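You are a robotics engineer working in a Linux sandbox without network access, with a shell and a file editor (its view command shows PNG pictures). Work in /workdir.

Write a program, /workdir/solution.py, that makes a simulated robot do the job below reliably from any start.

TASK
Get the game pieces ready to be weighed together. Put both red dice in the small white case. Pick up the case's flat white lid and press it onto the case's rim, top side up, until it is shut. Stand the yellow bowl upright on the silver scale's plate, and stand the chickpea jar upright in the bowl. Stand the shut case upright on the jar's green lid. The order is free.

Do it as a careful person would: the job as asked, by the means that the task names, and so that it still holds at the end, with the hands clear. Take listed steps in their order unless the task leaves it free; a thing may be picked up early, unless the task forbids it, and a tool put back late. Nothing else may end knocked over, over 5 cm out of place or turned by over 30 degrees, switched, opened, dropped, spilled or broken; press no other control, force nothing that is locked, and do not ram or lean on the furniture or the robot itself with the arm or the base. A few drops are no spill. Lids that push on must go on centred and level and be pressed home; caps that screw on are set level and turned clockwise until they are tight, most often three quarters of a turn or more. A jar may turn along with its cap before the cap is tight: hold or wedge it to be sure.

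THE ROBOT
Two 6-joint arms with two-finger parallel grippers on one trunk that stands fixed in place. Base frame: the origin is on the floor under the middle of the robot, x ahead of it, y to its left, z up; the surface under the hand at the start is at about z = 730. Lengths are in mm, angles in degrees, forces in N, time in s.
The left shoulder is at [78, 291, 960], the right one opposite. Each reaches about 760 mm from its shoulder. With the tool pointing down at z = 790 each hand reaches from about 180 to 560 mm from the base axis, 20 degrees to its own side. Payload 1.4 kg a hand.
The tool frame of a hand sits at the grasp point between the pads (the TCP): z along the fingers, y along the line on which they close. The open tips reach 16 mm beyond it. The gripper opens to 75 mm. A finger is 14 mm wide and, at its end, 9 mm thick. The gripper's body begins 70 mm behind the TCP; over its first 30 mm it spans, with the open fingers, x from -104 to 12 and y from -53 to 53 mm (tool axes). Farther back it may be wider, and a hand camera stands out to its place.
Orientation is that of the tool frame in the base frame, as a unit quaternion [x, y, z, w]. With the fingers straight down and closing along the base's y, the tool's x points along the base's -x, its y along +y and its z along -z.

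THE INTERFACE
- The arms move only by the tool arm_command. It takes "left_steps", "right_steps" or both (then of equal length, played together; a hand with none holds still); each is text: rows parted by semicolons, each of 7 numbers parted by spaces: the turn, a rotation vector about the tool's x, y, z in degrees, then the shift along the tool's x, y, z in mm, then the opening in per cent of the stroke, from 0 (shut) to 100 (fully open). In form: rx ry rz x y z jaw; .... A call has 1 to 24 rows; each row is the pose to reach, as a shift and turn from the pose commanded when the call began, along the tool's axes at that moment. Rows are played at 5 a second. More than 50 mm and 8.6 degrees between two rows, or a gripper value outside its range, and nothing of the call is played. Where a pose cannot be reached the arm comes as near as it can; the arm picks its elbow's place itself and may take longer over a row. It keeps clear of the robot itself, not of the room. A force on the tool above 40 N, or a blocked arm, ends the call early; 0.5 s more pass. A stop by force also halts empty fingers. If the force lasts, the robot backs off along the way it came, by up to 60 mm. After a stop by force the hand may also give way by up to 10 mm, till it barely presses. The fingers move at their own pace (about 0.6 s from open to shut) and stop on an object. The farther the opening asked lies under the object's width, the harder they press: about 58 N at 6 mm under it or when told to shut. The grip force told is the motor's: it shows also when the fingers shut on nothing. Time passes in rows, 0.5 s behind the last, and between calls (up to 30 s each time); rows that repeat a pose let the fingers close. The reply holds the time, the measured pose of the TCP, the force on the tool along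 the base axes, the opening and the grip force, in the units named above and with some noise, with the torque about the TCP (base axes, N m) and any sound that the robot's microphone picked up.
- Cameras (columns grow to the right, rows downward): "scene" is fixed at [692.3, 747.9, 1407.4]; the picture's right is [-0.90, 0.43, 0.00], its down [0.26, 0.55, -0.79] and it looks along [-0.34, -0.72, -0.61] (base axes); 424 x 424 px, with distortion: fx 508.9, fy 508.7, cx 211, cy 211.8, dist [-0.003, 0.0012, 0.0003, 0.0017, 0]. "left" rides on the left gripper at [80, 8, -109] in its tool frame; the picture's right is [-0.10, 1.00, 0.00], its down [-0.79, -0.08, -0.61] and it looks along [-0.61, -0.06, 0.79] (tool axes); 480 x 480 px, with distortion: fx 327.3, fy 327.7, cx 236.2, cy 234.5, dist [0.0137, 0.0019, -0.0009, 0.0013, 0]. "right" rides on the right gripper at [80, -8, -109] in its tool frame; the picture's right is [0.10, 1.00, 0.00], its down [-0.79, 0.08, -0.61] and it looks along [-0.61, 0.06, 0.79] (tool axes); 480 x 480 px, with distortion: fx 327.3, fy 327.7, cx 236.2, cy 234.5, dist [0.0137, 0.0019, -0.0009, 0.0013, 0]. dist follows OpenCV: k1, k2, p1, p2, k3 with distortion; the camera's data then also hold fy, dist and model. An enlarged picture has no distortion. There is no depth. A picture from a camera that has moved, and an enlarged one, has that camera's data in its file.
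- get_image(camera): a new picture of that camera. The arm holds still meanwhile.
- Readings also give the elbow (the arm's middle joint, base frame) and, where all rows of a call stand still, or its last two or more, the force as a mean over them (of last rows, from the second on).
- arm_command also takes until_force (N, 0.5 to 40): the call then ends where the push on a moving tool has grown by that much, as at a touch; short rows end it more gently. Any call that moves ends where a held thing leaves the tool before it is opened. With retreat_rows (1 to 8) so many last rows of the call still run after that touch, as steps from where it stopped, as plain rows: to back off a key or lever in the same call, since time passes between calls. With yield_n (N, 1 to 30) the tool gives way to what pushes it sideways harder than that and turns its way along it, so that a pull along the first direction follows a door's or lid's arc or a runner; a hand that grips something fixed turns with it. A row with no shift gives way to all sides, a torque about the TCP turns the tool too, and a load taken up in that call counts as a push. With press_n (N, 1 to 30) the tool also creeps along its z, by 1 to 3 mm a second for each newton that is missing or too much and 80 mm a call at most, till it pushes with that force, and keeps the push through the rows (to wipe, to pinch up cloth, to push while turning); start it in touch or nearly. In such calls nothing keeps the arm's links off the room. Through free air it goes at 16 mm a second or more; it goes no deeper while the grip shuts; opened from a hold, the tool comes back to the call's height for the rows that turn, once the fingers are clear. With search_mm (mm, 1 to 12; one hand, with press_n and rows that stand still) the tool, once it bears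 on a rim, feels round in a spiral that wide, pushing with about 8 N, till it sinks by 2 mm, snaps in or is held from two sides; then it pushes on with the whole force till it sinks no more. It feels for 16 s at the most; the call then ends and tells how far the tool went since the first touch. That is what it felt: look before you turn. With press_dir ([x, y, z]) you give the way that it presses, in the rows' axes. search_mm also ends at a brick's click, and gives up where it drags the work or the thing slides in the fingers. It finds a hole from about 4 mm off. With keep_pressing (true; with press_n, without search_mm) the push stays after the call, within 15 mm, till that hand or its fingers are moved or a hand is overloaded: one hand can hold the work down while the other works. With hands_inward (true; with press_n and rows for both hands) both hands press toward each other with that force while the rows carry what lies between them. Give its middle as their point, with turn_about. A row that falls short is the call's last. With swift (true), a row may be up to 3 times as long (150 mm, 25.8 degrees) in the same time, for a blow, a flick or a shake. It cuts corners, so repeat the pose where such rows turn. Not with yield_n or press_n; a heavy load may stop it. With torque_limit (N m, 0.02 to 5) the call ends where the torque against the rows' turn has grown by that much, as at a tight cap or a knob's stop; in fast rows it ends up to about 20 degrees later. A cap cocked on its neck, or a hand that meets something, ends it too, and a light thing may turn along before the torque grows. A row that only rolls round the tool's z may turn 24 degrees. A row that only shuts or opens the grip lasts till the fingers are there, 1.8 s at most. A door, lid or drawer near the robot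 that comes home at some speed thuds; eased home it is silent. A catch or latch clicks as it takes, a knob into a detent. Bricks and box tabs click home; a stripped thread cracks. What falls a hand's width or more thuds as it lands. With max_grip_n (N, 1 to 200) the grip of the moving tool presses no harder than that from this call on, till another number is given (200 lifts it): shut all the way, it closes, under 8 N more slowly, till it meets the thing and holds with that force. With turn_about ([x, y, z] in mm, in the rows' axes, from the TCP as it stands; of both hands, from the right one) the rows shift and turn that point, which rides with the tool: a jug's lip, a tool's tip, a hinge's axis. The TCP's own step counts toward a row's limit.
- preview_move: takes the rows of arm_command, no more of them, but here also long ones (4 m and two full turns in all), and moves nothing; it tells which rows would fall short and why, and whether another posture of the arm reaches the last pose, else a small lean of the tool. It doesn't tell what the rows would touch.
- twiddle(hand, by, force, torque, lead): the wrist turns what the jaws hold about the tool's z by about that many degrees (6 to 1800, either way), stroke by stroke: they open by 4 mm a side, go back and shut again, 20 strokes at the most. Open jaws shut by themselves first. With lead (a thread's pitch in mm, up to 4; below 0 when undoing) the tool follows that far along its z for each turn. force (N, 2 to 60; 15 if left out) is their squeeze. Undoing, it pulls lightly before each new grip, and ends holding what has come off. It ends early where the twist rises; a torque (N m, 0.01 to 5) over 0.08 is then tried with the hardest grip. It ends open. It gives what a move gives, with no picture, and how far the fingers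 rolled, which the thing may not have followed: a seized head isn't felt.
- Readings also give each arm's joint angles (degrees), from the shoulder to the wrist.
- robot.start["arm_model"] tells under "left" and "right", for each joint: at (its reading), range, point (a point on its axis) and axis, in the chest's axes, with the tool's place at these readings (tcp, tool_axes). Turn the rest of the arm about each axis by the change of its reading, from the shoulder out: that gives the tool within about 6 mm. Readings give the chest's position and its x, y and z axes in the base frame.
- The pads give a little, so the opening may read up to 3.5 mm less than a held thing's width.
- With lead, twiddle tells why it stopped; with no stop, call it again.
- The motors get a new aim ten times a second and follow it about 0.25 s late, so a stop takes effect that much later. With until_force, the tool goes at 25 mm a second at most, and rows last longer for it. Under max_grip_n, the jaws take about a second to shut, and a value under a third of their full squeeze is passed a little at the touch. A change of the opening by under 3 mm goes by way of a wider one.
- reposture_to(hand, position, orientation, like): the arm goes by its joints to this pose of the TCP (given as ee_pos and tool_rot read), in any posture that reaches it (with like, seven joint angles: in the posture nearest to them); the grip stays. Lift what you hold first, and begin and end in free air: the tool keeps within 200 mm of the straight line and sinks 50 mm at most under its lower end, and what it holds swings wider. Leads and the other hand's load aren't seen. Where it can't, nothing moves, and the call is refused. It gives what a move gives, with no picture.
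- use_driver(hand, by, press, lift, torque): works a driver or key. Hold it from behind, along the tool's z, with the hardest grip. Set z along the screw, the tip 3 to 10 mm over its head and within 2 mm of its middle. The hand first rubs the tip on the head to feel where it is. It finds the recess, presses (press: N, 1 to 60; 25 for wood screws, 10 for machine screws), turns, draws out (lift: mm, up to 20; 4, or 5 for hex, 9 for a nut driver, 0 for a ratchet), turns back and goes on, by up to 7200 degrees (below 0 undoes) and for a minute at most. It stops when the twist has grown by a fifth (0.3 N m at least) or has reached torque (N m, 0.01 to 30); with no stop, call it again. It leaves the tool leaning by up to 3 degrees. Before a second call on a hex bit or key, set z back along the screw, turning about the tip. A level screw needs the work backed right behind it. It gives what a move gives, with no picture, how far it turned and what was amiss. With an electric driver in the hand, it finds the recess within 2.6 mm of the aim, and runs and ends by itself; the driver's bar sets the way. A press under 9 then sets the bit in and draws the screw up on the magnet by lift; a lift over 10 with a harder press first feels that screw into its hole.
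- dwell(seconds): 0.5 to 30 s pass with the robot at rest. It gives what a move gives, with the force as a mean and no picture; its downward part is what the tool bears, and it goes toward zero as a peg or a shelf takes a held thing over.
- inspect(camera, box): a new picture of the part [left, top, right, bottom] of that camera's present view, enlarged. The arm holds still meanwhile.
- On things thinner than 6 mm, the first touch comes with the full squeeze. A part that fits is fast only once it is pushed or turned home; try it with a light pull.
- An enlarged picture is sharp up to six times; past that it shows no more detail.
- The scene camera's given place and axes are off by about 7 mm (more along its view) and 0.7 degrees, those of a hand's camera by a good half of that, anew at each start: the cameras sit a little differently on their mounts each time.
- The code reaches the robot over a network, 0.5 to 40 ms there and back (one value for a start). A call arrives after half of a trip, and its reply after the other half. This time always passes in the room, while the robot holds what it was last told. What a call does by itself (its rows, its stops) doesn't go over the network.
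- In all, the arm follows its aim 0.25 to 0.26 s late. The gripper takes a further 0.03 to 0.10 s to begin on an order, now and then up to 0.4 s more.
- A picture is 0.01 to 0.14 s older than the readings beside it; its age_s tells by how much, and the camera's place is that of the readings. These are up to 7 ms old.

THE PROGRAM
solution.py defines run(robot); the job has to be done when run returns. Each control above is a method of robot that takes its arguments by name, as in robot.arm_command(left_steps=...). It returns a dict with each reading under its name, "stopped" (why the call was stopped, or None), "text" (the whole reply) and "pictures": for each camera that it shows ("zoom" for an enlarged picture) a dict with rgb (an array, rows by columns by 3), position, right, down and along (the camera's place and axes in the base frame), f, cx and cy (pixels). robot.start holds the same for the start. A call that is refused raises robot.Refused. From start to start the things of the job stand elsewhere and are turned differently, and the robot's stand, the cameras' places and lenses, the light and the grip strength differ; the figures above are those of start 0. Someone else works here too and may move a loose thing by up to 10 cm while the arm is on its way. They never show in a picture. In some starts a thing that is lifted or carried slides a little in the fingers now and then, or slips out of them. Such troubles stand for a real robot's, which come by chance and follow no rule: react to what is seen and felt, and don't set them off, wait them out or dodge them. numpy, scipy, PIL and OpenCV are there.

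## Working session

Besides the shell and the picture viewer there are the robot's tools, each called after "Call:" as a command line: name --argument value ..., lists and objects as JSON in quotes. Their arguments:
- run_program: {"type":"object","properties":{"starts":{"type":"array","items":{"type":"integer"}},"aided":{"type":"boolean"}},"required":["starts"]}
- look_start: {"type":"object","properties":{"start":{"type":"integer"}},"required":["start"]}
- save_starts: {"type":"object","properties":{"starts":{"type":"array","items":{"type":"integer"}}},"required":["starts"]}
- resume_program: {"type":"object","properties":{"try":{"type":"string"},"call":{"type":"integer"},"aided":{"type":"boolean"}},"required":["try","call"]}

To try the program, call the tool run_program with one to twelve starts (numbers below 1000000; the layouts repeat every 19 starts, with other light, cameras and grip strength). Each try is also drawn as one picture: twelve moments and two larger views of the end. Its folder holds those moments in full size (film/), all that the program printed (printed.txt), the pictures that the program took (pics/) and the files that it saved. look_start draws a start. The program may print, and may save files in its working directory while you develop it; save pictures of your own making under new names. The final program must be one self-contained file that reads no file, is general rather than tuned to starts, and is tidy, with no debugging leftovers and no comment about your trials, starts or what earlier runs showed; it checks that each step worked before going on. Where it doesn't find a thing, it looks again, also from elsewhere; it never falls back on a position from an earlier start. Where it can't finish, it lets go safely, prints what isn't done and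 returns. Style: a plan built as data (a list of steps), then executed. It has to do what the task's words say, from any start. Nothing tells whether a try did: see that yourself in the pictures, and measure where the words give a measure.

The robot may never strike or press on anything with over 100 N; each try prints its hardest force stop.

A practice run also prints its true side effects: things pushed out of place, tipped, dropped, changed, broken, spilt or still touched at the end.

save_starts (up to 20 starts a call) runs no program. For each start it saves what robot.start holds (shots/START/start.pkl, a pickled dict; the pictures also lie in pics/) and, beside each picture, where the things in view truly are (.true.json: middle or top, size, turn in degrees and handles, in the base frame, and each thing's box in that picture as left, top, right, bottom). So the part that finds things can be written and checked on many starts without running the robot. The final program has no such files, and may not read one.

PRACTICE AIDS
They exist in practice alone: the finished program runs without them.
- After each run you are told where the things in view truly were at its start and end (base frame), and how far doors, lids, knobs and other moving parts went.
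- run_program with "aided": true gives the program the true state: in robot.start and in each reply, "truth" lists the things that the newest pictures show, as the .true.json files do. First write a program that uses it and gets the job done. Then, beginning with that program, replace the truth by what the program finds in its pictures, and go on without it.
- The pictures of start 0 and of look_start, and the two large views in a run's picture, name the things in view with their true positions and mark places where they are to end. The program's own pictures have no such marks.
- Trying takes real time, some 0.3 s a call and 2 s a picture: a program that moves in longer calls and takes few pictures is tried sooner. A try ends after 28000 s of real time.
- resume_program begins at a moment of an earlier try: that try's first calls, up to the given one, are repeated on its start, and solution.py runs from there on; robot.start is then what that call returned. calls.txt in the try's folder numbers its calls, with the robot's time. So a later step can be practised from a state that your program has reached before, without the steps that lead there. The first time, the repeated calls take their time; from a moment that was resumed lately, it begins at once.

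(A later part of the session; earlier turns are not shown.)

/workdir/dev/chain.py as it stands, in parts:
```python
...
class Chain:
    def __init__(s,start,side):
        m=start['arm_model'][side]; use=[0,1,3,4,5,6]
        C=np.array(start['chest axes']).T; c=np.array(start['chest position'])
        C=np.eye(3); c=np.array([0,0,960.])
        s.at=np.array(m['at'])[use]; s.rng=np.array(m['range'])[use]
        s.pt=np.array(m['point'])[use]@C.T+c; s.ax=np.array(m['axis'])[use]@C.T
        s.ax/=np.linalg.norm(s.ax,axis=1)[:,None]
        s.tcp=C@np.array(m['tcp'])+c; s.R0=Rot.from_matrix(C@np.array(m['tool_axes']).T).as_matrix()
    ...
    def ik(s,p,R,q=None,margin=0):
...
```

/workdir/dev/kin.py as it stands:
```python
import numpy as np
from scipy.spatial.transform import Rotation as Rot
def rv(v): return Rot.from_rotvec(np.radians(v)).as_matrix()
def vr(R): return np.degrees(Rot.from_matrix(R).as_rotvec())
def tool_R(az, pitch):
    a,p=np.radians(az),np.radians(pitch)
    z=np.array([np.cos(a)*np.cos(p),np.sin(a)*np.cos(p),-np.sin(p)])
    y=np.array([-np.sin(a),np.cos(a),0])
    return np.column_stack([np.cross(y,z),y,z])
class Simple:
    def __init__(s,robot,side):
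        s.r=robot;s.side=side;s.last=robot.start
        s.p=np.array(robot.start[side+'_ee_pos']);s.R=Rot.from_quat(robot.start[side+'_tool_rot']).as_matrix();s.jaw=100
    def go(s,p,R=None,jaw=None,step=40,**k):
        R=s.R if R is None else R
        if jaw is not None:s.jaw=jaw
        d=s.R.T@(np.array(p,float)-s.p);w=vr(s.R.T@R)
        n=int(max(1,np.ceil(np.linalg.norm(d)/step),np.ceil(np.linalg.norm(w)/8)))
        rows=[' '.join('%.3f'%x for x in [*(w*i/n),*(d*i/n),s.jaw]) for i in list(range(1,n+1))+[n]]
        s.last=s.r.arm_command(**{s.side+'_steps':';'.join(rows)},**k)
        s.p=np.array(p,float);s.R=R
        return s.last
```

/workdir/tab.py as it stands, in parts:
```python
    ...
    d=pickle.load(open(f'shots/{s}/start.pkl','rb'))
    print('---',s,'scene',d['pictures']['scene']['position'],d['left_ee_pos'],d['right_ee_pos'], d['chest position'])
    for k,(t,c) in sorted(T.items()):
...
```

```bash
cd /workdir; df -h . | tail -1; cat > dev/rec.py <<'E'
import pickle, cv2, numpy as np
class Rec:
    """Development wrapper that logs every call."""
    def __init__(s,robot):
        s._r=robot; s.start=robot.start; s.Refused=robot.Refused; s.f=open('log.pkl','wb'); s.note=None
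        s._dump('start',{},robot.start)
    def _dump(s,name,k,r):
        r=dict(r); r['pictures']={c:{**p,'rgb':cv2.imencode('.png',p['rgb'])[1]} for c,p in r.get('pictures',{}).items()}
        pickle.dump((name,k,r,s.note),s.f); s.f.flush()
    def __getattr__(s,name):
        def call(**k):
            r=getattr(s._r,name)(**k); s._dump(name,k,r); return r
        return call
def load(path):
    out=[]
    with open(path+'/log.pkl','rb') as f:
        while True:
            try: out.append(pickle.load(f))
            except (EOFError,pickle.UnpicklingError): return out
def pic(p):
    return {**p,'rgb':cv2.imdecode(p['rgb'],1)}
E
cat dev/kin.py dev/chain.py dev/rec.py > solution.py; cat >> solution.py <<'E'
def proj(c,P):
    d=np.array(P)-c['position']; z=d@c['along']
    return np.array([c['cx']+c['f']*(d@c['right'])/z,c['cy']+c['f']*(d@c['down'])/z]),z
def zoom(robot,cam,c,P,rad):
    u,z=proj(c,P);n=c['rgb'].shape[0];h=min(n/2,max(n/12,c['f']*rad/z))
    u=np.clip(u,h,n-h)
    return robot.inspect(camera=cam,box=[int(round(v)) for v in (u[0]-h,u[1]-h,u[0]+h,u[1]+h)])
def run(robot):
    robot=Rec(robot);st=robot.start
    T={}
    for t in st['truth']: T.setdefault(t['name'],[]).append(np.array(t.get('centre',t.get('top'))))
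    c=st['pictures']['scene']
    for n,rad in (('small case',70),('small case lid',70),('bowl',110),('chickpea jar',90),('kitchen scale pan',190)):
        robot.note=('scene',n);zoom(robot,'scene',c,T[n][0],rad)
    rng=np.random.default_rng(int(c['position'][0]))
    for side,sy in (('left',1),('right',-1)):
        A=Simple(robot,side);ch=Chain(st,side);home=(A.p.copy(),A.R.copy())
        robot.note=('cmd',side,A.p,A.R)
        robot.reposture_to(hand=side,position=list(A.p),orientation=list(Rot.from_matrix(A.R).as_quat()))
        other=Simple(robot,'left' if side=='right' else 'right')
        O=other.side
        if side=='left':
            other.go([300,-420,1000],tool_R(-20,80))
        else:
            A.p=np.array([300,-420,1000.]);A.R=tool_R(-20,80)
            robot.reposture_to(hand=side,position=list(A.p),orientation=list(Rot.from_matrix(A.R).as_quat()))
        names=['small case','small case lid','kitchen scale pan','small case','small case lid','kitchen scale pan','chickpea jar lid' if sy>0 else 'bowl']
        q=None
        for n in names:
            P=T[n][0]
            for k in range(60):
                az0=np.degrees(np.arctan2(P[1]-300*sy,P[0]-60))
                pitch=rng.uniform(30,90);az=az0+rng.uniform(-1,1)*(pitch-20)*0.8
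                R=tool_R(az,pitch);p=P+np.array([0,0,rng.uniform(60,140)])+R[:,2]*[1,1,0]*rng.uniform(-60,60)
                p[2]=max(p[2],890)
                q,e=ch.ik(p,R,None,margin=8)
                if e<0.1:break
            else: continue
            robot.note=('cmd',side,p,R);r=A.go(p,R)
            if 'reach' in r['text'].split('chest axes')[-1] or r['stopped']:
                print(r['text'].split('chest axes')[-1][:300],r['stopped'])
                robot.reposture_to(hand=side,position=list(A.p),orientation=list(Rot.from_matrix(A.R).as_quat()))
            robot.note=('hand',side,n);im=robot.get_image(camera=side)['pictures'][side]
            if n.startswith('small'): zoom(robot,side,im,P,60)
        p,R=np.array([300,420*sy,1000.]),tool_R(20*sy,80)
        robot.note=('cmd',side,p,R);A.go(p,R)
E
```

```text
/dev/vda        252G  1.4G   80G   2% /
```

Call:
run_program --starts '[0,2]' --aided true

```text
start 0: the program ran to its end; ended at 44 s after 47 calls; force stops 0; side effects: none; picture: runs/004_start0/film.png
truly, at the start (base frame, mm): dice middle [227.0, 29.0, 738.0], turned -3.0 degrees; small case middle [392.0, -15.0, 765.0], turned 104.0 degrees; dice middle [419.0, 227.0, 738.0], turned 85.0 degrees; bowl middle [511.0, -261.0, 758.0], turned -19.0 degrees; kitchen scale pan top [648.0, -68.0, 748.0], turned -135.0 degrees; chickpea jar middle [631.0, 216.0, 784.0], turned -16.0 degrees; chickpea jar lid middle [631.0, 216.0, 834.0], turned -16.0 degrees; small case lid middle [503.0, 107.0, 735.0], turned -135.0 degrees; kitchen scale tare button middle [536.0, -34.0, 749.0], slid to -0.0 (shut 0.0, open 2.0); kitchen scale middle [636.0, -56.0, 739.0], turned -135.0 degrees
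truly, at the end (base frame, mm): dice middle [227.0, 29.0, 738.0], turned -3.0 degrees; small case middle [392.0, -15.0, 765.0], turned 104.0 degrees; dice middle [419.0, 227.0, 738.0], turned 85.0 degrees; bowl middle [511.0, -261.0, 758.0], turned -19.0 degrees; kitchen scale pan top [648.0, -68.0, 748.0], turned -135.0 degrees; chickpea jar middle [631.0, 216.0, 784.0], turned -16.0 degrees; chickpea jar lid middle [631.0, 216.0, 834.0], turned -16.0 degrees
truly, parts that move: kitchen scale tare button slides from 0 (shut) to 2 (open) mm: -0 at the start, -0 to -0 on the way, -0 at the end

start 2: the program ran to its end; ended at 40 s after 47 calls; force stops 0; side effects: none; picture: runs/004_start2/film.png
truly, at the start (base frame, mm): dice middle [378.0, -119.0, 738.0], turned 159.0 degrees; small case middle [324.0, -57.0, 765.0], turned 17.0 degrees; dice middle [279.0, 55.0, 738.0], turned 111.0 degrees; bowl middle [453.0, -367.0, 758.0], turned 41.0 degrees; kitchen scale pan top [572.0, -145.0, 748.0], turned -135.0 degrees; chickpea jar middle [462.0, 138.0, 784.0], turned 108.0 degrees; chickpea jar lid middle [462.0, 138.0, 834.0], turned 108.0 degrees; small case lid middle [426.0, 30.0, 735.0], turned -135.0 degrees; kitchen scale tare button middle [460.0, -110.0, 749.0], slid to -0.0 (shut 0.0, open 2.0); kitchen scale middle [559.0, -132.0, 739.0], turned -135.0 degrees
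truly, at the end (base frame, mm): dice middle [378.0, -119.0, 738.0], turned 159.0 degrees; small case middle [324.0, -57.0, 765.0], turned 17.0 degrees; dice middle [279.0, 55.0, 738.0], turned 111.0 degrees; bowl middle [453.0, -367.0, 758.0], turned 41.0 degrees; kitchen scale pan top [572.0, -145.0, 748.0], turned -135.0 degrees; chickpea jar middle [462.0, 138.0, 784.0], turned 108.0 degrees; chickpea jar lid middle [462.0, 138.0, 834.0], turned 108.0 degrees; kitchen scale tare button middle [460.0, -110.0, 749.0], slid to -0.0 (shut 0.0, open 2.0)
truly, parts that move: kitchen scale tare button slides from 0 (shut) to 2 (open) mm: -0 at the start, -0 to -0 on the way, -0 at the end
```

```bash
cd /workdir; cat > /tmp/t.py <<'E'
import sys;sys.path.insert(0,'/workdir/dev')
from chain import *
from kin import *
from rec import *
np.set_printoptions(precision=2,suppress=True,linewidth=170)
for run in sys.argv[1:]:
    L=load(run);st=L[0][2];ch={s:Chain(st,s) for s in('left','right')};prev={s:ch[s].at for s in ch}
    for name,k,r,note in L[1:]:
        if name in('arm_command','reposture_to') and note[0]=='cmd':
            s=note[1]
            if s+'_steps' not in k and k.get('hand')!=s: continue
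            q0=np.array(r[s+'_joint angles'])[[0,1,3,4,5,6]]
            qm,_=ch[s].ik(np.array(r[s+'_ee_pos']),Rot.from_quat(r[s+'_tool_rot']).as_matrix(),q0)
            qc,_=ch[s].ik(note[2],note[3],q0)
            print(s[0],name[:3],'dq',np.round(qc-prev[s]),'e',q0-qc,'dp',r[s+'_ee_pos']-note[2])
            prev[s]=q0
E
python3 /tmp/t.py runs/004_start0 runs/004_start2
cat > /tmp/v.py <<'E'
import sys;sys.path.insert(0,'/workdir/dev')
from rec import *
def proj(c,P):
    d=np.array(P)-c['position']; z=d@c['along']
    return np.array([c['cx']+c['f']*(d@c['right'])/z,c['cy']+c['f']*(d@c['down'])/z]),z
L=load(sys.argv[1]);T=L[0][2]['truth'];ims=[]
for name,k,r,note in L[1:]:
    if name=='get_image':
        c=pic(list(r['pictures'].values())[0]);im=c['rgb'][:,:,::-1].copy()
        for t in T:
            P=np.array(t.get('centre',t.get('top')))
            if 'foot_top_z' in t:P[2]=t['foot_top_z'][1]
            u,z=proj(c,P)
            if z>0 and np.abs(u).max()<2000:cv2.drawMarker(im,tuple(int(v) for v in u),(255,0,255),0,10,1)
        ims.append(im)
ims=ims[:12]
while len(ims)%4: ims.append(ims[0]*0)
cv2.imwrite('/workdir/pics/m.png',np.vstack([np.hstack(ims[i:i+4]) for i in range(0,len(ims),4)]))
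E
python3 /tmp/v.py runs/004_start2
```

```text
l rep dq [ 0.  0. -0.  0.  0.  0.] e [-0.09 -0.04  0.11 -0.11 -0.09 -0.08] dp [0.1 0.  0. ]
l arm dq [  13.    3.   41. -102.   -7.  -33.] e [-0.21 -0.76 -0.75  1.29  0.35  0.42] dp [2.25 0.59 6.6 ]
l arm dq [-19.  25. -53.  60.  -5. -20.] e [ 0.45 -1.33  1.85 -1.35 -0.09  0.43] dp [-3.85 -3.29  2.3 ]
l arm dq [  8.  30. -44.  -9.   7.  19.] e [-0.16 -0.69  0.83 -0.41 -0.41 -0.06] dp [0.1  0.92 3.4 ]
l arm dq [ 13. -48.  77. -24.   6.   5.] e [-0.62  0.56 -0.09  0.09 -0.58 -0.68] dp [ 2.29  3.1  -3.67]
l arm dq [-16.  -3.   5.  -2.  11.  11.] e [-0.1  -0.02 -0.16  0.27 -0.26 -0.49] dp [-0.39  0.28 -0.2 ]
l arm dq [  7.  43. -65.  12.  -3.  -5.] e [-0.3  -0.68 -0.49  0.33  0.19  0.15] dp [ 2.98  2.39 10.1 ]
l arm dq [-20. -31.  43.  -9.   8.   7.] e [ 0.18  0.46  0.27 -0.79 -0.16 -0.28] dp [ 1.01 -1.79 -4.02]
l arm dq [-39. -28.   5.  64. -15. -17.] e [-0.37  0.13  0.52 -0.11  0.18 -0.26] dp [-2.4  1.8 -2.7]
r rep dq [ 0. -0.  0. -0.  0.  0.] e [-0.23 -0.56  0.6  -0.42 -0.4  -0.21] dp [-0.7 -0.6  0.6]
r rep dq [ 0.  1. -1.  0.  0.  0.] e [-56.53 -14.36  15.3  -10.62  -0.1  -36.41] dp [  -5.5 -293.7    0.5]
r arm dq [ 70.  15.  14. -53.   9.  19.] e [-0.44 -1.34  1.59 -0.19 -0.52  0.01] dp [-3.89 -6.04  0.2 ]
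r arm dq [  2.  28. -38.   4.   2.  -2.] e [-0.19 -1.36  1.56 -0.84 -0.22  0.13] dp [-0.75 -3.06  4.1 ]
r arm dq [-25.  27. -51.  25. -15. -18.] e [-0.3  -0.6   0.26 -0.95  0.25  0.21] dp [ 4.13 -1.92  6.7 ]
r arm dq [ 17. -20.  29.  31.   7.  50.] e [ 0.08  1.74 -1.39  0.43  0.39 -0.25] dp [ 1.91  0.96 -6.9 ]
r arm dq [  8.  -4.  20. -61.   8. -34.] e [-0.24  0.28 -0.1   0.    0.22  0.44] dp [ 1.92 -1.75 -1.8 ]
r arm dq [-25.  -1.   2.  -2. -17. -16.] e [-0.17 -0.61  0.17 -0.13  0.23 -0.06] dp [ 1.37 -1.84  5.7 ]
r arm dq [-15.  -2.  -7.  45.  15.  40.] e [ 0.14 -0.56  0.71 -0.65 -0.2  -0.12] dp [-0.44  1.91  1.1 ]
r arm dq [-31. -40.  29.  13.  -9. -39.] e [ 0.23  0.73 -0.58  0.28  0.48  0.33] dp [ 1.3 -0.6 -1. ]
l rep dq [-0.  0. -0.  0. -0. -0.] e [ 0.06 -0.08  0.07 -0.09  0.    0.1 ] dp [ 0.  -0.1  0. ]
l arm dq [ 11.  25. -13. -24.   7. -12.] e [-0.28 -0.51  0.25  0.46 -0.33  0.56] dp [-0.87  2.39  2.7 ]
l arm dq [-17. -20.  36. -42.  -8. -33.] e [-0.12  0.66 -0.39  0.36  0.18  0.06] dp [ 0.45  1.15 -3.7 ]
l arm dq [  3.  47. -71.   8. -10.  -7.] e [-0.17 -0.62 -0.2   0.24  0.49  0.3 ] dp [2.6  2.29 7.6 ]
l arm dq [ 19. -37.  53.  19.  25.  44.] e [-0.05  0.83 -0.31 -0.35 -0.35 -0.24] dp [ 0.55 -1.9  -4.  ]
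l arm dq [-16. -10.  18. -22.   0. -15.] e [ 0.02  0.79 -0.62  0.48  0.41  0.3 ] dp [ 0.67 -0.13 -2.7 ]
l arm dq [  0.  53. -88.  24. -13. -20.] e [ 0.03 -2.7   4.35 -2.48  0.4   0.47] dp [0.08 0.2  5.9 ]
l arm dq [-20. -56.  76.  -9.  -3.  -5.] e [ 0.05  0.32  0.07 -0.87  0.31  0.39] dp [ 2.83 -0.94 -1.07]
l arm dq [-48. -14.  -1.  37.   1.  -3.] e [-0.17 -0.68  0.95 -0.73 -0.22  0.13] dp [-0.9 -0.7 -1.1]
r rep dq [-0.  0. -0. -0. -0. -0.] e [-0.24 -0.33  0.37 -0.13 -0.25 -0.63] dp [-0.8 -1.   0.1]
r rep dq [ 0.  0. -0.  0.  0.  1.] e [-37.24  -6.54   6.37  -9.64  -0.15 -16.53] dp [ -10.6 -180.5   -1.7]
r arm dq [ 65. -11.  44. -66.  -7.  -3.] e [-0.04 -0.43 -0.41  0.5  -0.25  0.28] dp [0.13 1.06 3.4 ]
r arm dq [ -2.  28. -26.  -3.  -6.  -6.] e [ 0.13 -0.41  0.15  0.74  0.32  0.25] dp [-2.62 -1.47  0.4 ]
r arm dq [-21.  20. -25.  -3.   9.  10.] e [ 0.25 -0.72  0.59  0.28  0.08 -0.24] dp [-3.36  1.36  2.3 ]
r arm dq [ 29.  -6.  -3.  59.   4. -22.] e [-0.1  -0.66  0.87 -0.45 -0.03 -0.03] dp [-0.85 -1.68  0.6 ]
r arm dq [ -4.  28. -48.  12.   6.  52.] e [ 0.2  -0.58 -1.13  0.61 -0.34 -0.29] dp [-0.06  3.29  9.4 ]
r arm dq [-25.   3.  -3.  -7. -10. -42.] e [-0.03 -0.66  0.28 -0.23  0.33  0.31] dp [ 0.62 -0.68  4.1 ]
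r arm dq [-27. -39.  67. -41.  -4.   2.] e [-0.17  0.69  1.54 -0.98  0.19  0.42] dp [ -6.07  -0.45 -11.96]
r arm dq [-15. -20.  -8.  48.   8.   8.] e [ 0.12  0.23  0.73 -0.41 -0.42  0.22] dp [-0.1  2.2 -4.3]
```

View /workdir/pics/m.png

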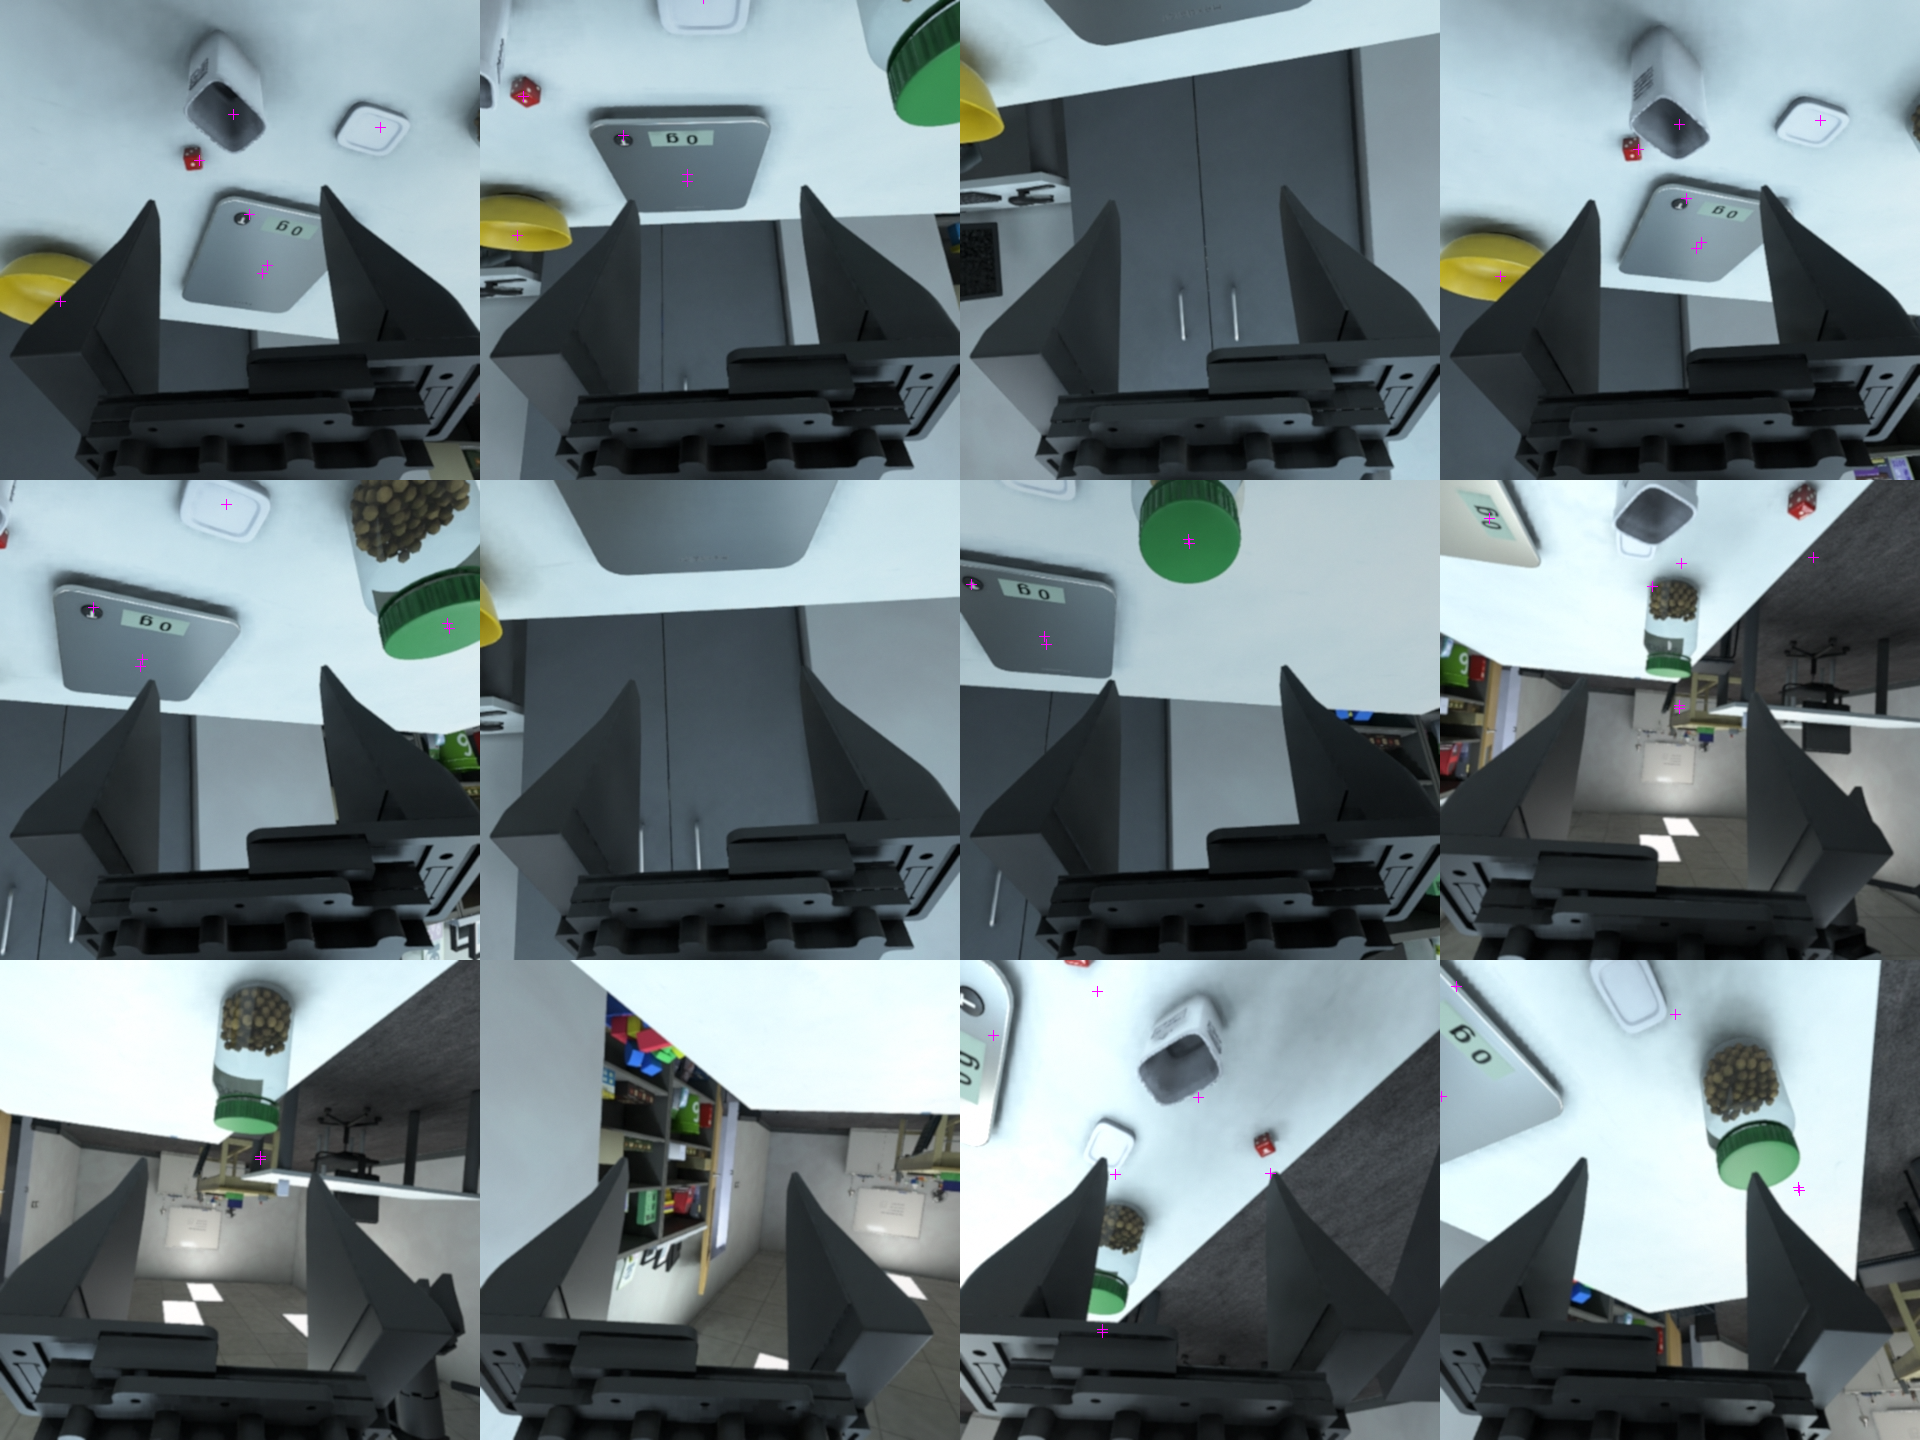

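```bash
cd /workdir; cat dev/kin.py dev/chain.py dev/rec.py > solution.py; cat >> solution.py <<'E'
def proj(c,P):
    d=np.array(P)-c['position']; z=d@c['along']
    return np.array([c['cx']+c['f']*(d@c['right'])/z,c['cy']+c['f']*(d@c['down'])/z]),z
def zoom(robot,cam,c,P,rad):
    u,z=proj(c,P);n=c['rgb'].shape[0];h=min(n/2,max(n/12,c['f']*rad/z))
    u=np.clip(u,h,n-h)
    return robot.inspect(camera=cam,box=[int(round(v)) for v in (u[0]-h,u[1]-h,u[0]+h,u[1]+h)])
def run(robot):
    robot=Rec(robot);st=robot.start
    T={}
    for t in st['truth']: T.setdefault(t['name'],[]).append(np.array(t.get('centre',t.get('top'))))
    c=st['pictures']['scene']
    rng=np.random.default_rng(int(c['position'][0]))
    arms={s:Simple(robot,s) for s in('left','right')}
    for side,sy in (('left',1),('right',-1)):
        A=arms[side]
        robot.note=('sync',side,A.p,A.R)
        robot.reposture_to(hand=side,position=list(A.p),orientation=list(Rot.from_matrix(A.R).as_quat()))
        p,R=np.array([260,440*sy,1020.]),tool_R(30*sy,80)
        robot.note=('cmd',side,p,R);A.go(p,R)
    robot.note=('scene','all');robot.get_image(camera='scene')
    for n,rad in (('small case',70),('small case lid',70),('bowl',110),('chickpea jar',90),('kitchen scale pan',190)):
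        robot.note=('scene',n);zoom(robot,'scene',c,T[n][0],rad)
    for side,sy in (('left',1),('right',-1)):
        A=arms[side];ch=Chain(st,side)
        names=['small case','small case lid','kitchen scale pan','small case','small case lid','kitchen scale pan','chickpea jar lid' if sy>0 else 'bowl']*2
        for i,n in enumerate(names):
            P=T[n][0]
            for k in range(300):
                az0=np.degrees(np.arctan2(P[1]-300*sy,P[0]-60))
                pitch=rng.uniform(30,100) if i>=7 else rng.uniform(65,95);az=az0+rng.uniform(-1,1)*(pitch-20)*0.9
                R=tool_R(az,pitch);a=np.radians(rng.uniform(12,30))
                d=R@np.array([-np.sin(a),rng.uniform(-.1,.1),np.cos(a)])
                cam=P-d*rng.uniform(200,450);p=cam-R@[80,0,-109]
                if p[2]<880 or cam[2]<890 or p[0]<230 or p[2]>1080: continue
                q,e=ch.ik(p,R,None,margin=10)
                if e<0.1:break
            else: continue
            robot.note=('cmd',side,p,R);r=A.go(p,R)
            if 'reach' in r['text'].split('chest axes')[-1].split('truth')[0] or r['stopped']:
                print(r['text'].split('chest axes')[-1][:300],r['stopped'])
                robot.reposture_to(hand=side,position=list(A.p),orientation=list(Rot.from_matrix(A.R).as_quat()))
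            robot.note=('dwell',side,p,R);robot.dwell(seconds=0.5)
            robot.note=('hand',side,n);im=robot.get_image(camera=side)['pictures'][side]
            if n.startswith('small') and i<2: zoom(robot,side,im,P,75)
        p,R=np.array([260,440*sy,1020.]),tool_R(30*sy,80)
        robot.note=('cmd',side,p,R);A.go(p,R)
E
```

```text
(no output)
```

Call:
run_program --starts '[0,1,2,3,4,5,6,7,8,9]' --aided true

```text
start 0: the program ran to its end; ended at 104 s after 100 calls; force stops 0; side effects: none; picture: runs/005_start0/film.png
truly, at the start (base frame, mm): dice middle [227.0, 29.0, 738.0], turned -3.0 degrees; small case middle [392.0, -15.0, 765.0], turned 104.0 degrees; dice middle [419.0, 227.0, 738.0], turned 85.0 degrees; bowl middle [511.0, -261.0, 758.0], turned -19.0 degrees; kitchen scale pan top [648.0, -68.0, 748.0], turned -135.0 degrees; chickpea jar middle [631.0, 216.0, 784.0], turned -16.0 degrees; chickpea jar lid middle [631.0, 216.0, 834.0], turned -16.0 degrees; small case lid middle [503.0, 107.0, 735.0], turned -135.0 degrees; kitchen scale tare button middle [536.0, -34.0, 749.0], slid to -0.0 (shut 0.0, open 2.0); kitchen scale middle [636.0, -56.0, 739.0], turned -135.0 degrees
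truly, at the end (base frame, mm): dice middle [227.0, 29.0, 738.0], turned -3.0 degrees; small case middle [392.0, -15.0, 765.0], turned 104.0 degrees; dice middle [419.0, 227.0, 738.0], turned 85.0 degrees; bowl middle [511.0, -261.0, 758.0], turned -19.0 degrees; kitchen scale pan top [648.0, -68.0, 748.0], turned -135.0 degrees; chickpea jar middle [631.0, 216.0, 784.0], turned -16.0 degrees; chickpea jar lid middle [631.0, 216.0, 834.0], turned -16.0 degrees
truly, parts that move: kitchen scale tare button slides from 0 (shut) to 2 (open) mm: -0 at the start, -0 to -0 on the way, -0 at the end

start 1: the program ran to its end; ended at 103 s after 100 calls; force stops 0; side effects: none; picture: runs/005_start1/film.png
truly, at the start (base frame, mm): dice middle [447.0, -85.0, 738.0], turned 146.0 degrees; small case middle [416.0, -215.0, 765.0], turned 162.0 degrees; dice middle [479.0, -16.0, 738.0], turned -151.0 degrees; bowl middle [550.0, -281.0, 758.0], turned 25.0 degrees; kitchen scale pan top [647.0, -21.0, 748.0], turned -90.0 degrees; chickpea jar middle [418.0, 277.0, 784.0], turned 75.0 degrees; chickpea jar lid middle [418.0, 277.0, 834.0], turned 75.0 degrees; small case lid middle [420.0, 0.0, 735.0], turned -90.0 degrees; kitchen scale tare button middle [543.0, -76.0, 749.0], slid to -0.0 (shut 0.0, open 2.0)
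truly, at the end (base frame, mm): dice middle [447.0, -85.0, 738.0], turned 146.0 degrees; small case middle [416.0, -215.0, 765.0], turned 162.0 degrees; dice middle [479.0, -16.0, 738.0], turned -151.0 degrees; bowl middle [550.0, -281.0, 758.0], turned 25.0 degrees; kitchen scale pan top [647.0, -21.0, 748.0], turned -90.0 degrees; chickpea jar middle [418.0, 277.0, 784.0], turned 75.0 degrees; chickpea jar lid middle [418.0, 277.0, 834.0], turned 75.0 degrees; small case lid middle [420.0, 0.0, 735.0], turned -90.0 degrees; kitchen scale tare button middle [543.0, -76.0, 749.0], slid to -0.0 (shut 0.0, open 2.0)
truly, parts that move: kitchen scale tare button slides from 0 (shut) to 2 (open) mm: -0 at the start, -0 to -0 on the way, -0 at the end

start 2: the program ran to its end; ended at 107 s after 100 calls; force stops 0; side effects: none; picture: runs/005_start2/film.png
truly, at the start (base frame, mm): dice middle [378.0, -119.0, 738.0], turned 159.0 degrees; small case middle [324.0, -57.0, 765.0], turned 17.0 degrees; dice middle [279.0, 55.0, 738.0], turned 111.0 degrees; bowl middle [453.0, -367.0, 758.0], turned 41.0 degrees; kitchen scale pan top [572.0, -145.0, 748.0], turned -135.0 degrees; chickpea jar middle [462.0, 138.0, 784.0], turned 108.0 degrees; chickpea jar lid middle [462.0, 138.0, 834.0], turned 108.0 degrees; small case lid middle [426.0, 30.0, 735.0], turned -135.0 degrees; kitchen scale tare button middle [460.0, -110.0, 749.0], slid to -0.0 (shut 0.0, open 2.0); kitchen scale middle [559.0, -132.0, 739.0], turned -135.0 degrees
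truly, at the end (base frame, mm): dice middle [378.0, -119.0, 738.0], turned 159.0 degrees; small case middle [324.0, -57.0, 765.0], turned 17.0 degrees; dice middle [279.0, 55.0, 738.0], turned 111.0 degrees; bowl middle [453.0, -367.0, 758.0], turned 41.0 degrees; kitchen scale pan top [572.0, -145.0, 748.0], turned -135.0 degrees; chickpea jar middle [462.0, 138.0, 784.0], turned 108.0 degrees; chickpea jar lid middle [462.0, 138.0, 834.0], turned 108.0 degrees
truly, parts that move: kitchen scale tare button slides from 0 (shut) to 2 (open) mm: -0 at the start, -0 to -0 on the way, -0 at the end

start 3: the program ran to its end; ended at 119 s after 97 calls; force stops 0; side effects: none; picture: runs/005_start3/film.png
truly, at the start (base frame, mm): dice middle [430.0, -49.0, 738.0], turned -94.0 degrees; small case middle [387.0, -28.0, 765.0], turned 31.0 degrees; dice middle [542.0, 229.0, 738.0], turned -114.0 degrees; bowl middle [528.0, -289.0, 758.0], turned -14.0 degrees; kitchen scale pan top [680.0, -37.0, 748.0], turned -135.0 degrees; chickpea jar middle [759.0, 218.0, 784.0], turned 116.0 degrees; chickpea jar lid middle [759.0, 218.0, 834.0], turned 116.0 degrees; small case lid middle [535.0, 139.0, 735.0], turned -135.0 degrees; kitchen scale tare button middle [568.0, -2.0, 749.0], slid to -0.0 (shut 0.0, open 2.0)
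truly, at the end (base frame, mm): dice middle [430.0, -49.0, 738.0], turned -94.0 degrees; small case middle [387.0, -28.0, 765.0], turned 31.0 degrees; dice middle [542.0, 229.0, 738.0], turned -114.0 degrees; bowl middle [528.0, -289.0, 758.0], turned -14.0 degrees; kitchen scale pan top [680.0, -37.0, 748.0], turned -135.0 degrees; chickpea jar middle [759.0, 218.0, 784.0], turned 116.0 degrees; chickpea jar lid middle [759.0, 218.0, 834.0], turned 116.0 degrees
truly, parts that move: kitchen scale tare button slides from 0 (shut) to 2 (open) mm: -0 at the start, -0 to -0 on the way, -0 at the end

start 4: the program ran to its end; ended at 111 s after 100 calls; force stops 0; side effects: none; picture: runs/005_start4/film.png
truly, at the start (base frame, mm): dice middle [317.0, -65.0, 738.0], turned 2.0 degrees; small case middle [418.0, -25.0, 765.0], turned 77.0 degrees; dice middle [284.0, -26.0, 738.0], turned -169.0 degrees; bowl middle [448.0, -189.0, 758.0], turned -21.0 degrees; kitchen scale pan top [629.0, -88.0, 748.0], turned -135.0 degrees; chickpea jar middle [664.0, 285.0, 784.0], turned -85.0 degrees; chickpea jar lid middle [664.0, 285.0, 834.0], turned -85.0 degrees; small case lid middle [484.0, 88.0, 735.0], turned -135.0 degrees; kitchen scale tare button middle [517.0, -53.0, 749.0], slid to -0.0 (shut 0.0, open 2.0); kitchen scale middle [617.0, -75.0, 739.0], turned -135.0 degrees
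truly, at the end (base frame, mm): dice middle [317.0, -65.0, 738.0], turned 2.0 degrees; small case middle [418.0, -25.0, 765.0], turned 77.0 degrees; dice middle [284.0, -26.0, 738.0], turned -169.0 degrees; bowl middle [448.0, -189.0, 758.0], turned -21.0 degrees; kitchen scale pan top [629.0, -88.0, 748.0], turned -135.0 degrees; chickpea jar middle [664.0, 285.0, 784.0], turned -85.0 degrees; chickpea jar lid middle [664.0, 285.0, 834.0], turned -85.0 degrees
truly, parts that move: kitchen scale tare button slides from 0 (shut) to 2 (open) mm: -0 at the start, -0 to -0 on the way, -0 at the end

start 5: the program ran to its end; ended at 108 s after 100 calls; force stops 0; side effects: none; picture: runs/005_start5/film.png
truly, at the start (base frame, mm): dice middle [422.0, -190.0, 738.0], turned 121.0 degrees; small case middle [509.0, -198.0, 765.0], turned 179.0 degrees; dice middle [303.0, -24.0, 738.0], turned 161.0 degrees; bowl middle [627.0, -306.0, 758.0], turned 179.0 degrees; kitchen scale pan top [657.0, -15.0, 748.0], turned -90.0 degrees; chickpea jar middle [525.0, 255.0, 784.0], turned 5.0 degrees; chickpea jar lid middle [525.0, 255.0, 834.0], turned 5.0 degrees; small case lid middle [430.0, 6.0, 735.0], turned -90.0 degrees; kitchen scale tare button middle [553.0, -70.0, 749.0], slid to -0.0 (shut 0.0, open 2.0)
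truly, at the end (base frame, mm): dice middle [422.0, -190.0, 738.0], turned 121.0 degrees; small case middle [509.0, -198.0, 765.0], turned 179.0 degrees; dice middle [303.0, -24.0, 738.0], turned 161.0 degrees; bowl middle [627.0, -306.0, 758.0], turned 179.0 degrees; kitchen scale pan top [657.0, -15.0, 748.0], turned -90.0 degrees; chickpea jar middle [525.0, 255.0, 784.0], turned 5.0 degrees; chickpea jar lid middle [525.0, 255.0, 834.0], turned 5.0 degrees
truly, parts that move: kitchen scale tare button slides from 0 (shut) to 2 (open) mm: -0 at the start, -0 to -0 on the way, -0 at the end

start 6: the program ran to its end; ended at 105 s after 100 calls; force stops 0; side effects: none; picture: runs/005_start6/film.png
truly, at the start (base frame, mm): dice middle [190.0, -87.0, 738.0], turned -41.0 degrees; small case middle [389.0, 81.0, 765.0], turned -140.0 degrees; dice middle [399.0, 11.0, 738.0], turned 19.0 degrees; bowl middle [372.0, -329.0, 758.0], turned 151.0 degrees; kitchen scale pan top [598.0, -132.0, 748.0], turned -135.0 degrees; chickpea jar middle [547.0, 154.0, 784.0], turned 177.0 degrees; chickpea jar lid middle [547.0, 154.0, 834.0], turned 177.0 degrees; small case lid middle [452.0, 43.0, 735.0], turned -135.0 degrees; kitchen scale tare button middle [485.0, -97.0, 749.0], slid to -0.0 (shut 0.0, open 2.0); kitchen scale middle [585.0, -119.0, 739.0], turned -135.0 degrees
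truly, at the end (base frame, mm): dice middle [190.0, -87.0, 738.0], turned -41.0 degrees; small case middle [389.0, 81.0, 765.0], turned -140.0 degrees; dice middle [399.0, 11.0, 738.0], turned 19.0 degrees; bowl middle [372.0, -329.0, 758.0], turned 151.0 degrees; kitchen scale pan top [598.0, -132.0, 748.0], turned -135.0 degrees; chickpea jar middle [547.0, 154.0, 784.0], turned 177.0 degrees; chickpea jar lid middle [547.0, 154.0, 834.0], turned 177.0 degrees
truly, parts that move: kitchen scale tare button slides from 0 (shut) to 2 (open) mm: -0 at the start, -0 to -0 on the way, -0 at the end

start 7: the program ran to its end; ended at 105 s after 100 calls; force stops 0; side effects: none; picture: runs/005_start7/film.png
truly, at the start (base frame, mm): dice middle [215.0, -120.0, 738.0], turned -105.0 degrees; small case middle [346.0, -30.0, 765.0], turned 20.0 degrees; dice middle [373.0, 45.0, 738.0], turned -160.0 degrees; bowl middle [383.0, -261.0, 758.0], turned 111.0 degrees; kitchen scale pan top [567.0, -102.0, 748.0], turned -135.0 degrees; chickpea jar middle [632.0, 84.0, 784.0], turned -111.0 degrees; chickpea jar lid middle [632.0, 84.0, 834.0], turned -111.0 degrees; kitchen scale tare button middle [455.0, -67.0, 749.0], slid to -0.0 (shut 0.0, open 2.0); small case lid middle [421.0, 74.0, 735.0], turned -135.0 degrees; kitchen scale middle [554.0, -89.0, 739.0], turned -135.0 degrees
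truly, at the end (base frame, mm): dice middle [215.0, -120.0, 738.0], turned -105.0 degrees; small case middle [346.0, -30.0, 765.0], turned 20.0 degrees; dice middle [373.0, 45.0, 738.0], turned -160.0 degrees; bowl middle [383.0, -261.0, 758.0], turned 111.0 degrees; kitchen scale pan top [567.0, -102.0, 748.0], turned -135.0 degrees; chickpea jar middle [632.0, 84.0, 784.0], turned -111.0 degrees; chickpea jar lid middle [632.0, 84.0, 834.0], turned -111.0 degrees
truly, parts that move: kitchen scale tare button slides from 0 (shut) to 2 (open) mm: -0 at the start, -0 to -0 on the way, -0 at the end

start 8: the program ran to its end; ended at 140 s after 91 calls; force stops 0; side effects: none; picture: runs/005_start8/film.png
truly, at the start (base frame, mm): dice middle [251.0, -331.0, 738.0], turned 46.0 degrees; small case middle [399.0, -258.0, 765.0], turned 172.0 degrees; dice middle [364.0, -326.0, 738.0], turned -130.0 degrees; bowl middle [284.0, -533.0, 758.0], turned -66.0 degrees; kitchen scale pan top [485.0, -507.0, 748.0], turned -180.0 degrees; chickpea jar middle [678.0, -184.0, 784.0], turned 93.0 degrees; chickpea jar lid middle [678.0, -184.0, 834.0], turned 93.0 degrees; kitchen scale tare button middle [430.0, -403.0, 749.0], slid to -0.0 (shut 0.0, open 2.0); kitchen scale middle [485.0, -489.0, 739.0], turned -180.0 degrees; small case lid middle [506.0, -280.0, 735.0], turned -180.0 degrees
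truly, at the end (base frame, mm): dice middle [251.0, -331.0, 738.0], turned 46.0 degrees; small case middle [399.0, -258.0, 765.0], turned 172.0 degrees; dice middle [364.0, -326.0, 738.0], turned -130.0 degrees; bowl middle [284.0, -533.0, 758.0], turned -66.0 degrees; kitchen scale pan top [485.0, -507.0, 748.0], turned -180.0 degrees; chickpea jar middle [678.0, -184.0, 784.0], turned 93.0 degrees; chickpea jar lid middle [678.0, -184.0, 834.0], turned 93.0 degrees; kitchen scale tare button middle [430.0, -403.0, 749.0], slid to -0.0 (shut 0.0, open 2.0); kitchen scale middle [485.0, -489.0, 739.0], turned -180.0 degrees; small case lid middle [506.0, -280.0, 735.0], turned -180.0 degrees
truly, parts that move: kitchen scale tare button slides from 0 (shut) to 2 (open) mm: -0 at the start, -0 to -0 on the way, -0 at the end

start 9: the program ran to its end; ended at 141 s after 84 calls; force stops 0; side effects: none; picture: runs/005_start9/film.png
truly, at the start (base frame, mm): dice middle [377.0, -160.0, 738.0], turned -32.0 degrees; small case middle [467.0, -202.0, 765.0], turned -20.0 degrees; dice middle [533.0, -185.0, 738.0], turned -41.0 degrees; bowl middle [188.0, -518.0, 758.0], turned -77.0 degrees; kitchen scale pan top [539.0, -507.0, 748.0], turned -180.0 degrees; chickpea jar middle [716.0, -175.0, 784.0], turned 64.0 degrees; chickpea jar lid middle [716.0, -175.0, 834.0], turned 64.0 degrees; kitchen scale tare button middle [484.0, -403.0, 749.0], slid to -0.0 (shut 0.0, open 2.0); kitchen scale middle [539.0, -489.0, 739.0], turned -180.0 degrees; small case lid middle [560.0, -280.0, 735.0], turned -180.0 degrees
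truly, at the end (base frame, mm): dice middle [377.0, -160.0, 738.0], turned -32.0 degrees; small case middle [467.0, -202.0, 765.0], turned -20.0 degrees; dice middle [533.0, -185.0, 738.0], turned -41.0 degrees; bowl middle [188.0, -518.0, 758.0], turned -77.0 degrees; kitchen scale pan top [539.0, -507.0, 748.0], turned -180.0 degrees; chickpea jar middle [716.0, -175.0, 784.0], turned 64.0 degrees; chickpea jar lid middle [716.0, -175.0, 834.0], turned 64.0 degrees; kitchen scale tare button middle [484.0, -403.0, 749.0], slid to -0.0 (shut 0.0, open 2.0); kitchen scale middle [539.0, -489.0, 739.0], turned -180.0 degrees; small case lid middle [560.0, -280.0, 735.0], turned -180.0 degrees
truly, parts that move: kitchen scale tare button slides from 0 (shut) to 2 (open) mm: -0 at the start, -0 to -0 on the way, -0 at the end
```

```bash
cd /workdir; cat > /tmp/v.py <<'E'
import sys;sys.path.insert(0,'/workdir/dev')
from rec import *
ims=[]
for s in (0,1,2,4,8,9):
    L=load(f'runs/005_start{s}');row=[]
    for name,k,r,note in L[1:]:
        if name=='inspect' and note[-1].startswith('small'):
            c=pic(r['pictures']['zoom']);im=cv2.resize(c['rgb'][:,:,::-1],(300,300),interpolation=cv2.INTER_AREA)
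            row.append(im)
    while len(row)<6:row.append(row[0]*0)
    ims.append(np.hstack(row[:6]))
cv2.imwrite('/workdir/pics/m.png',np.vstack(ims))
E
python3 /tmp/v.py
```

```text
(no output)
```

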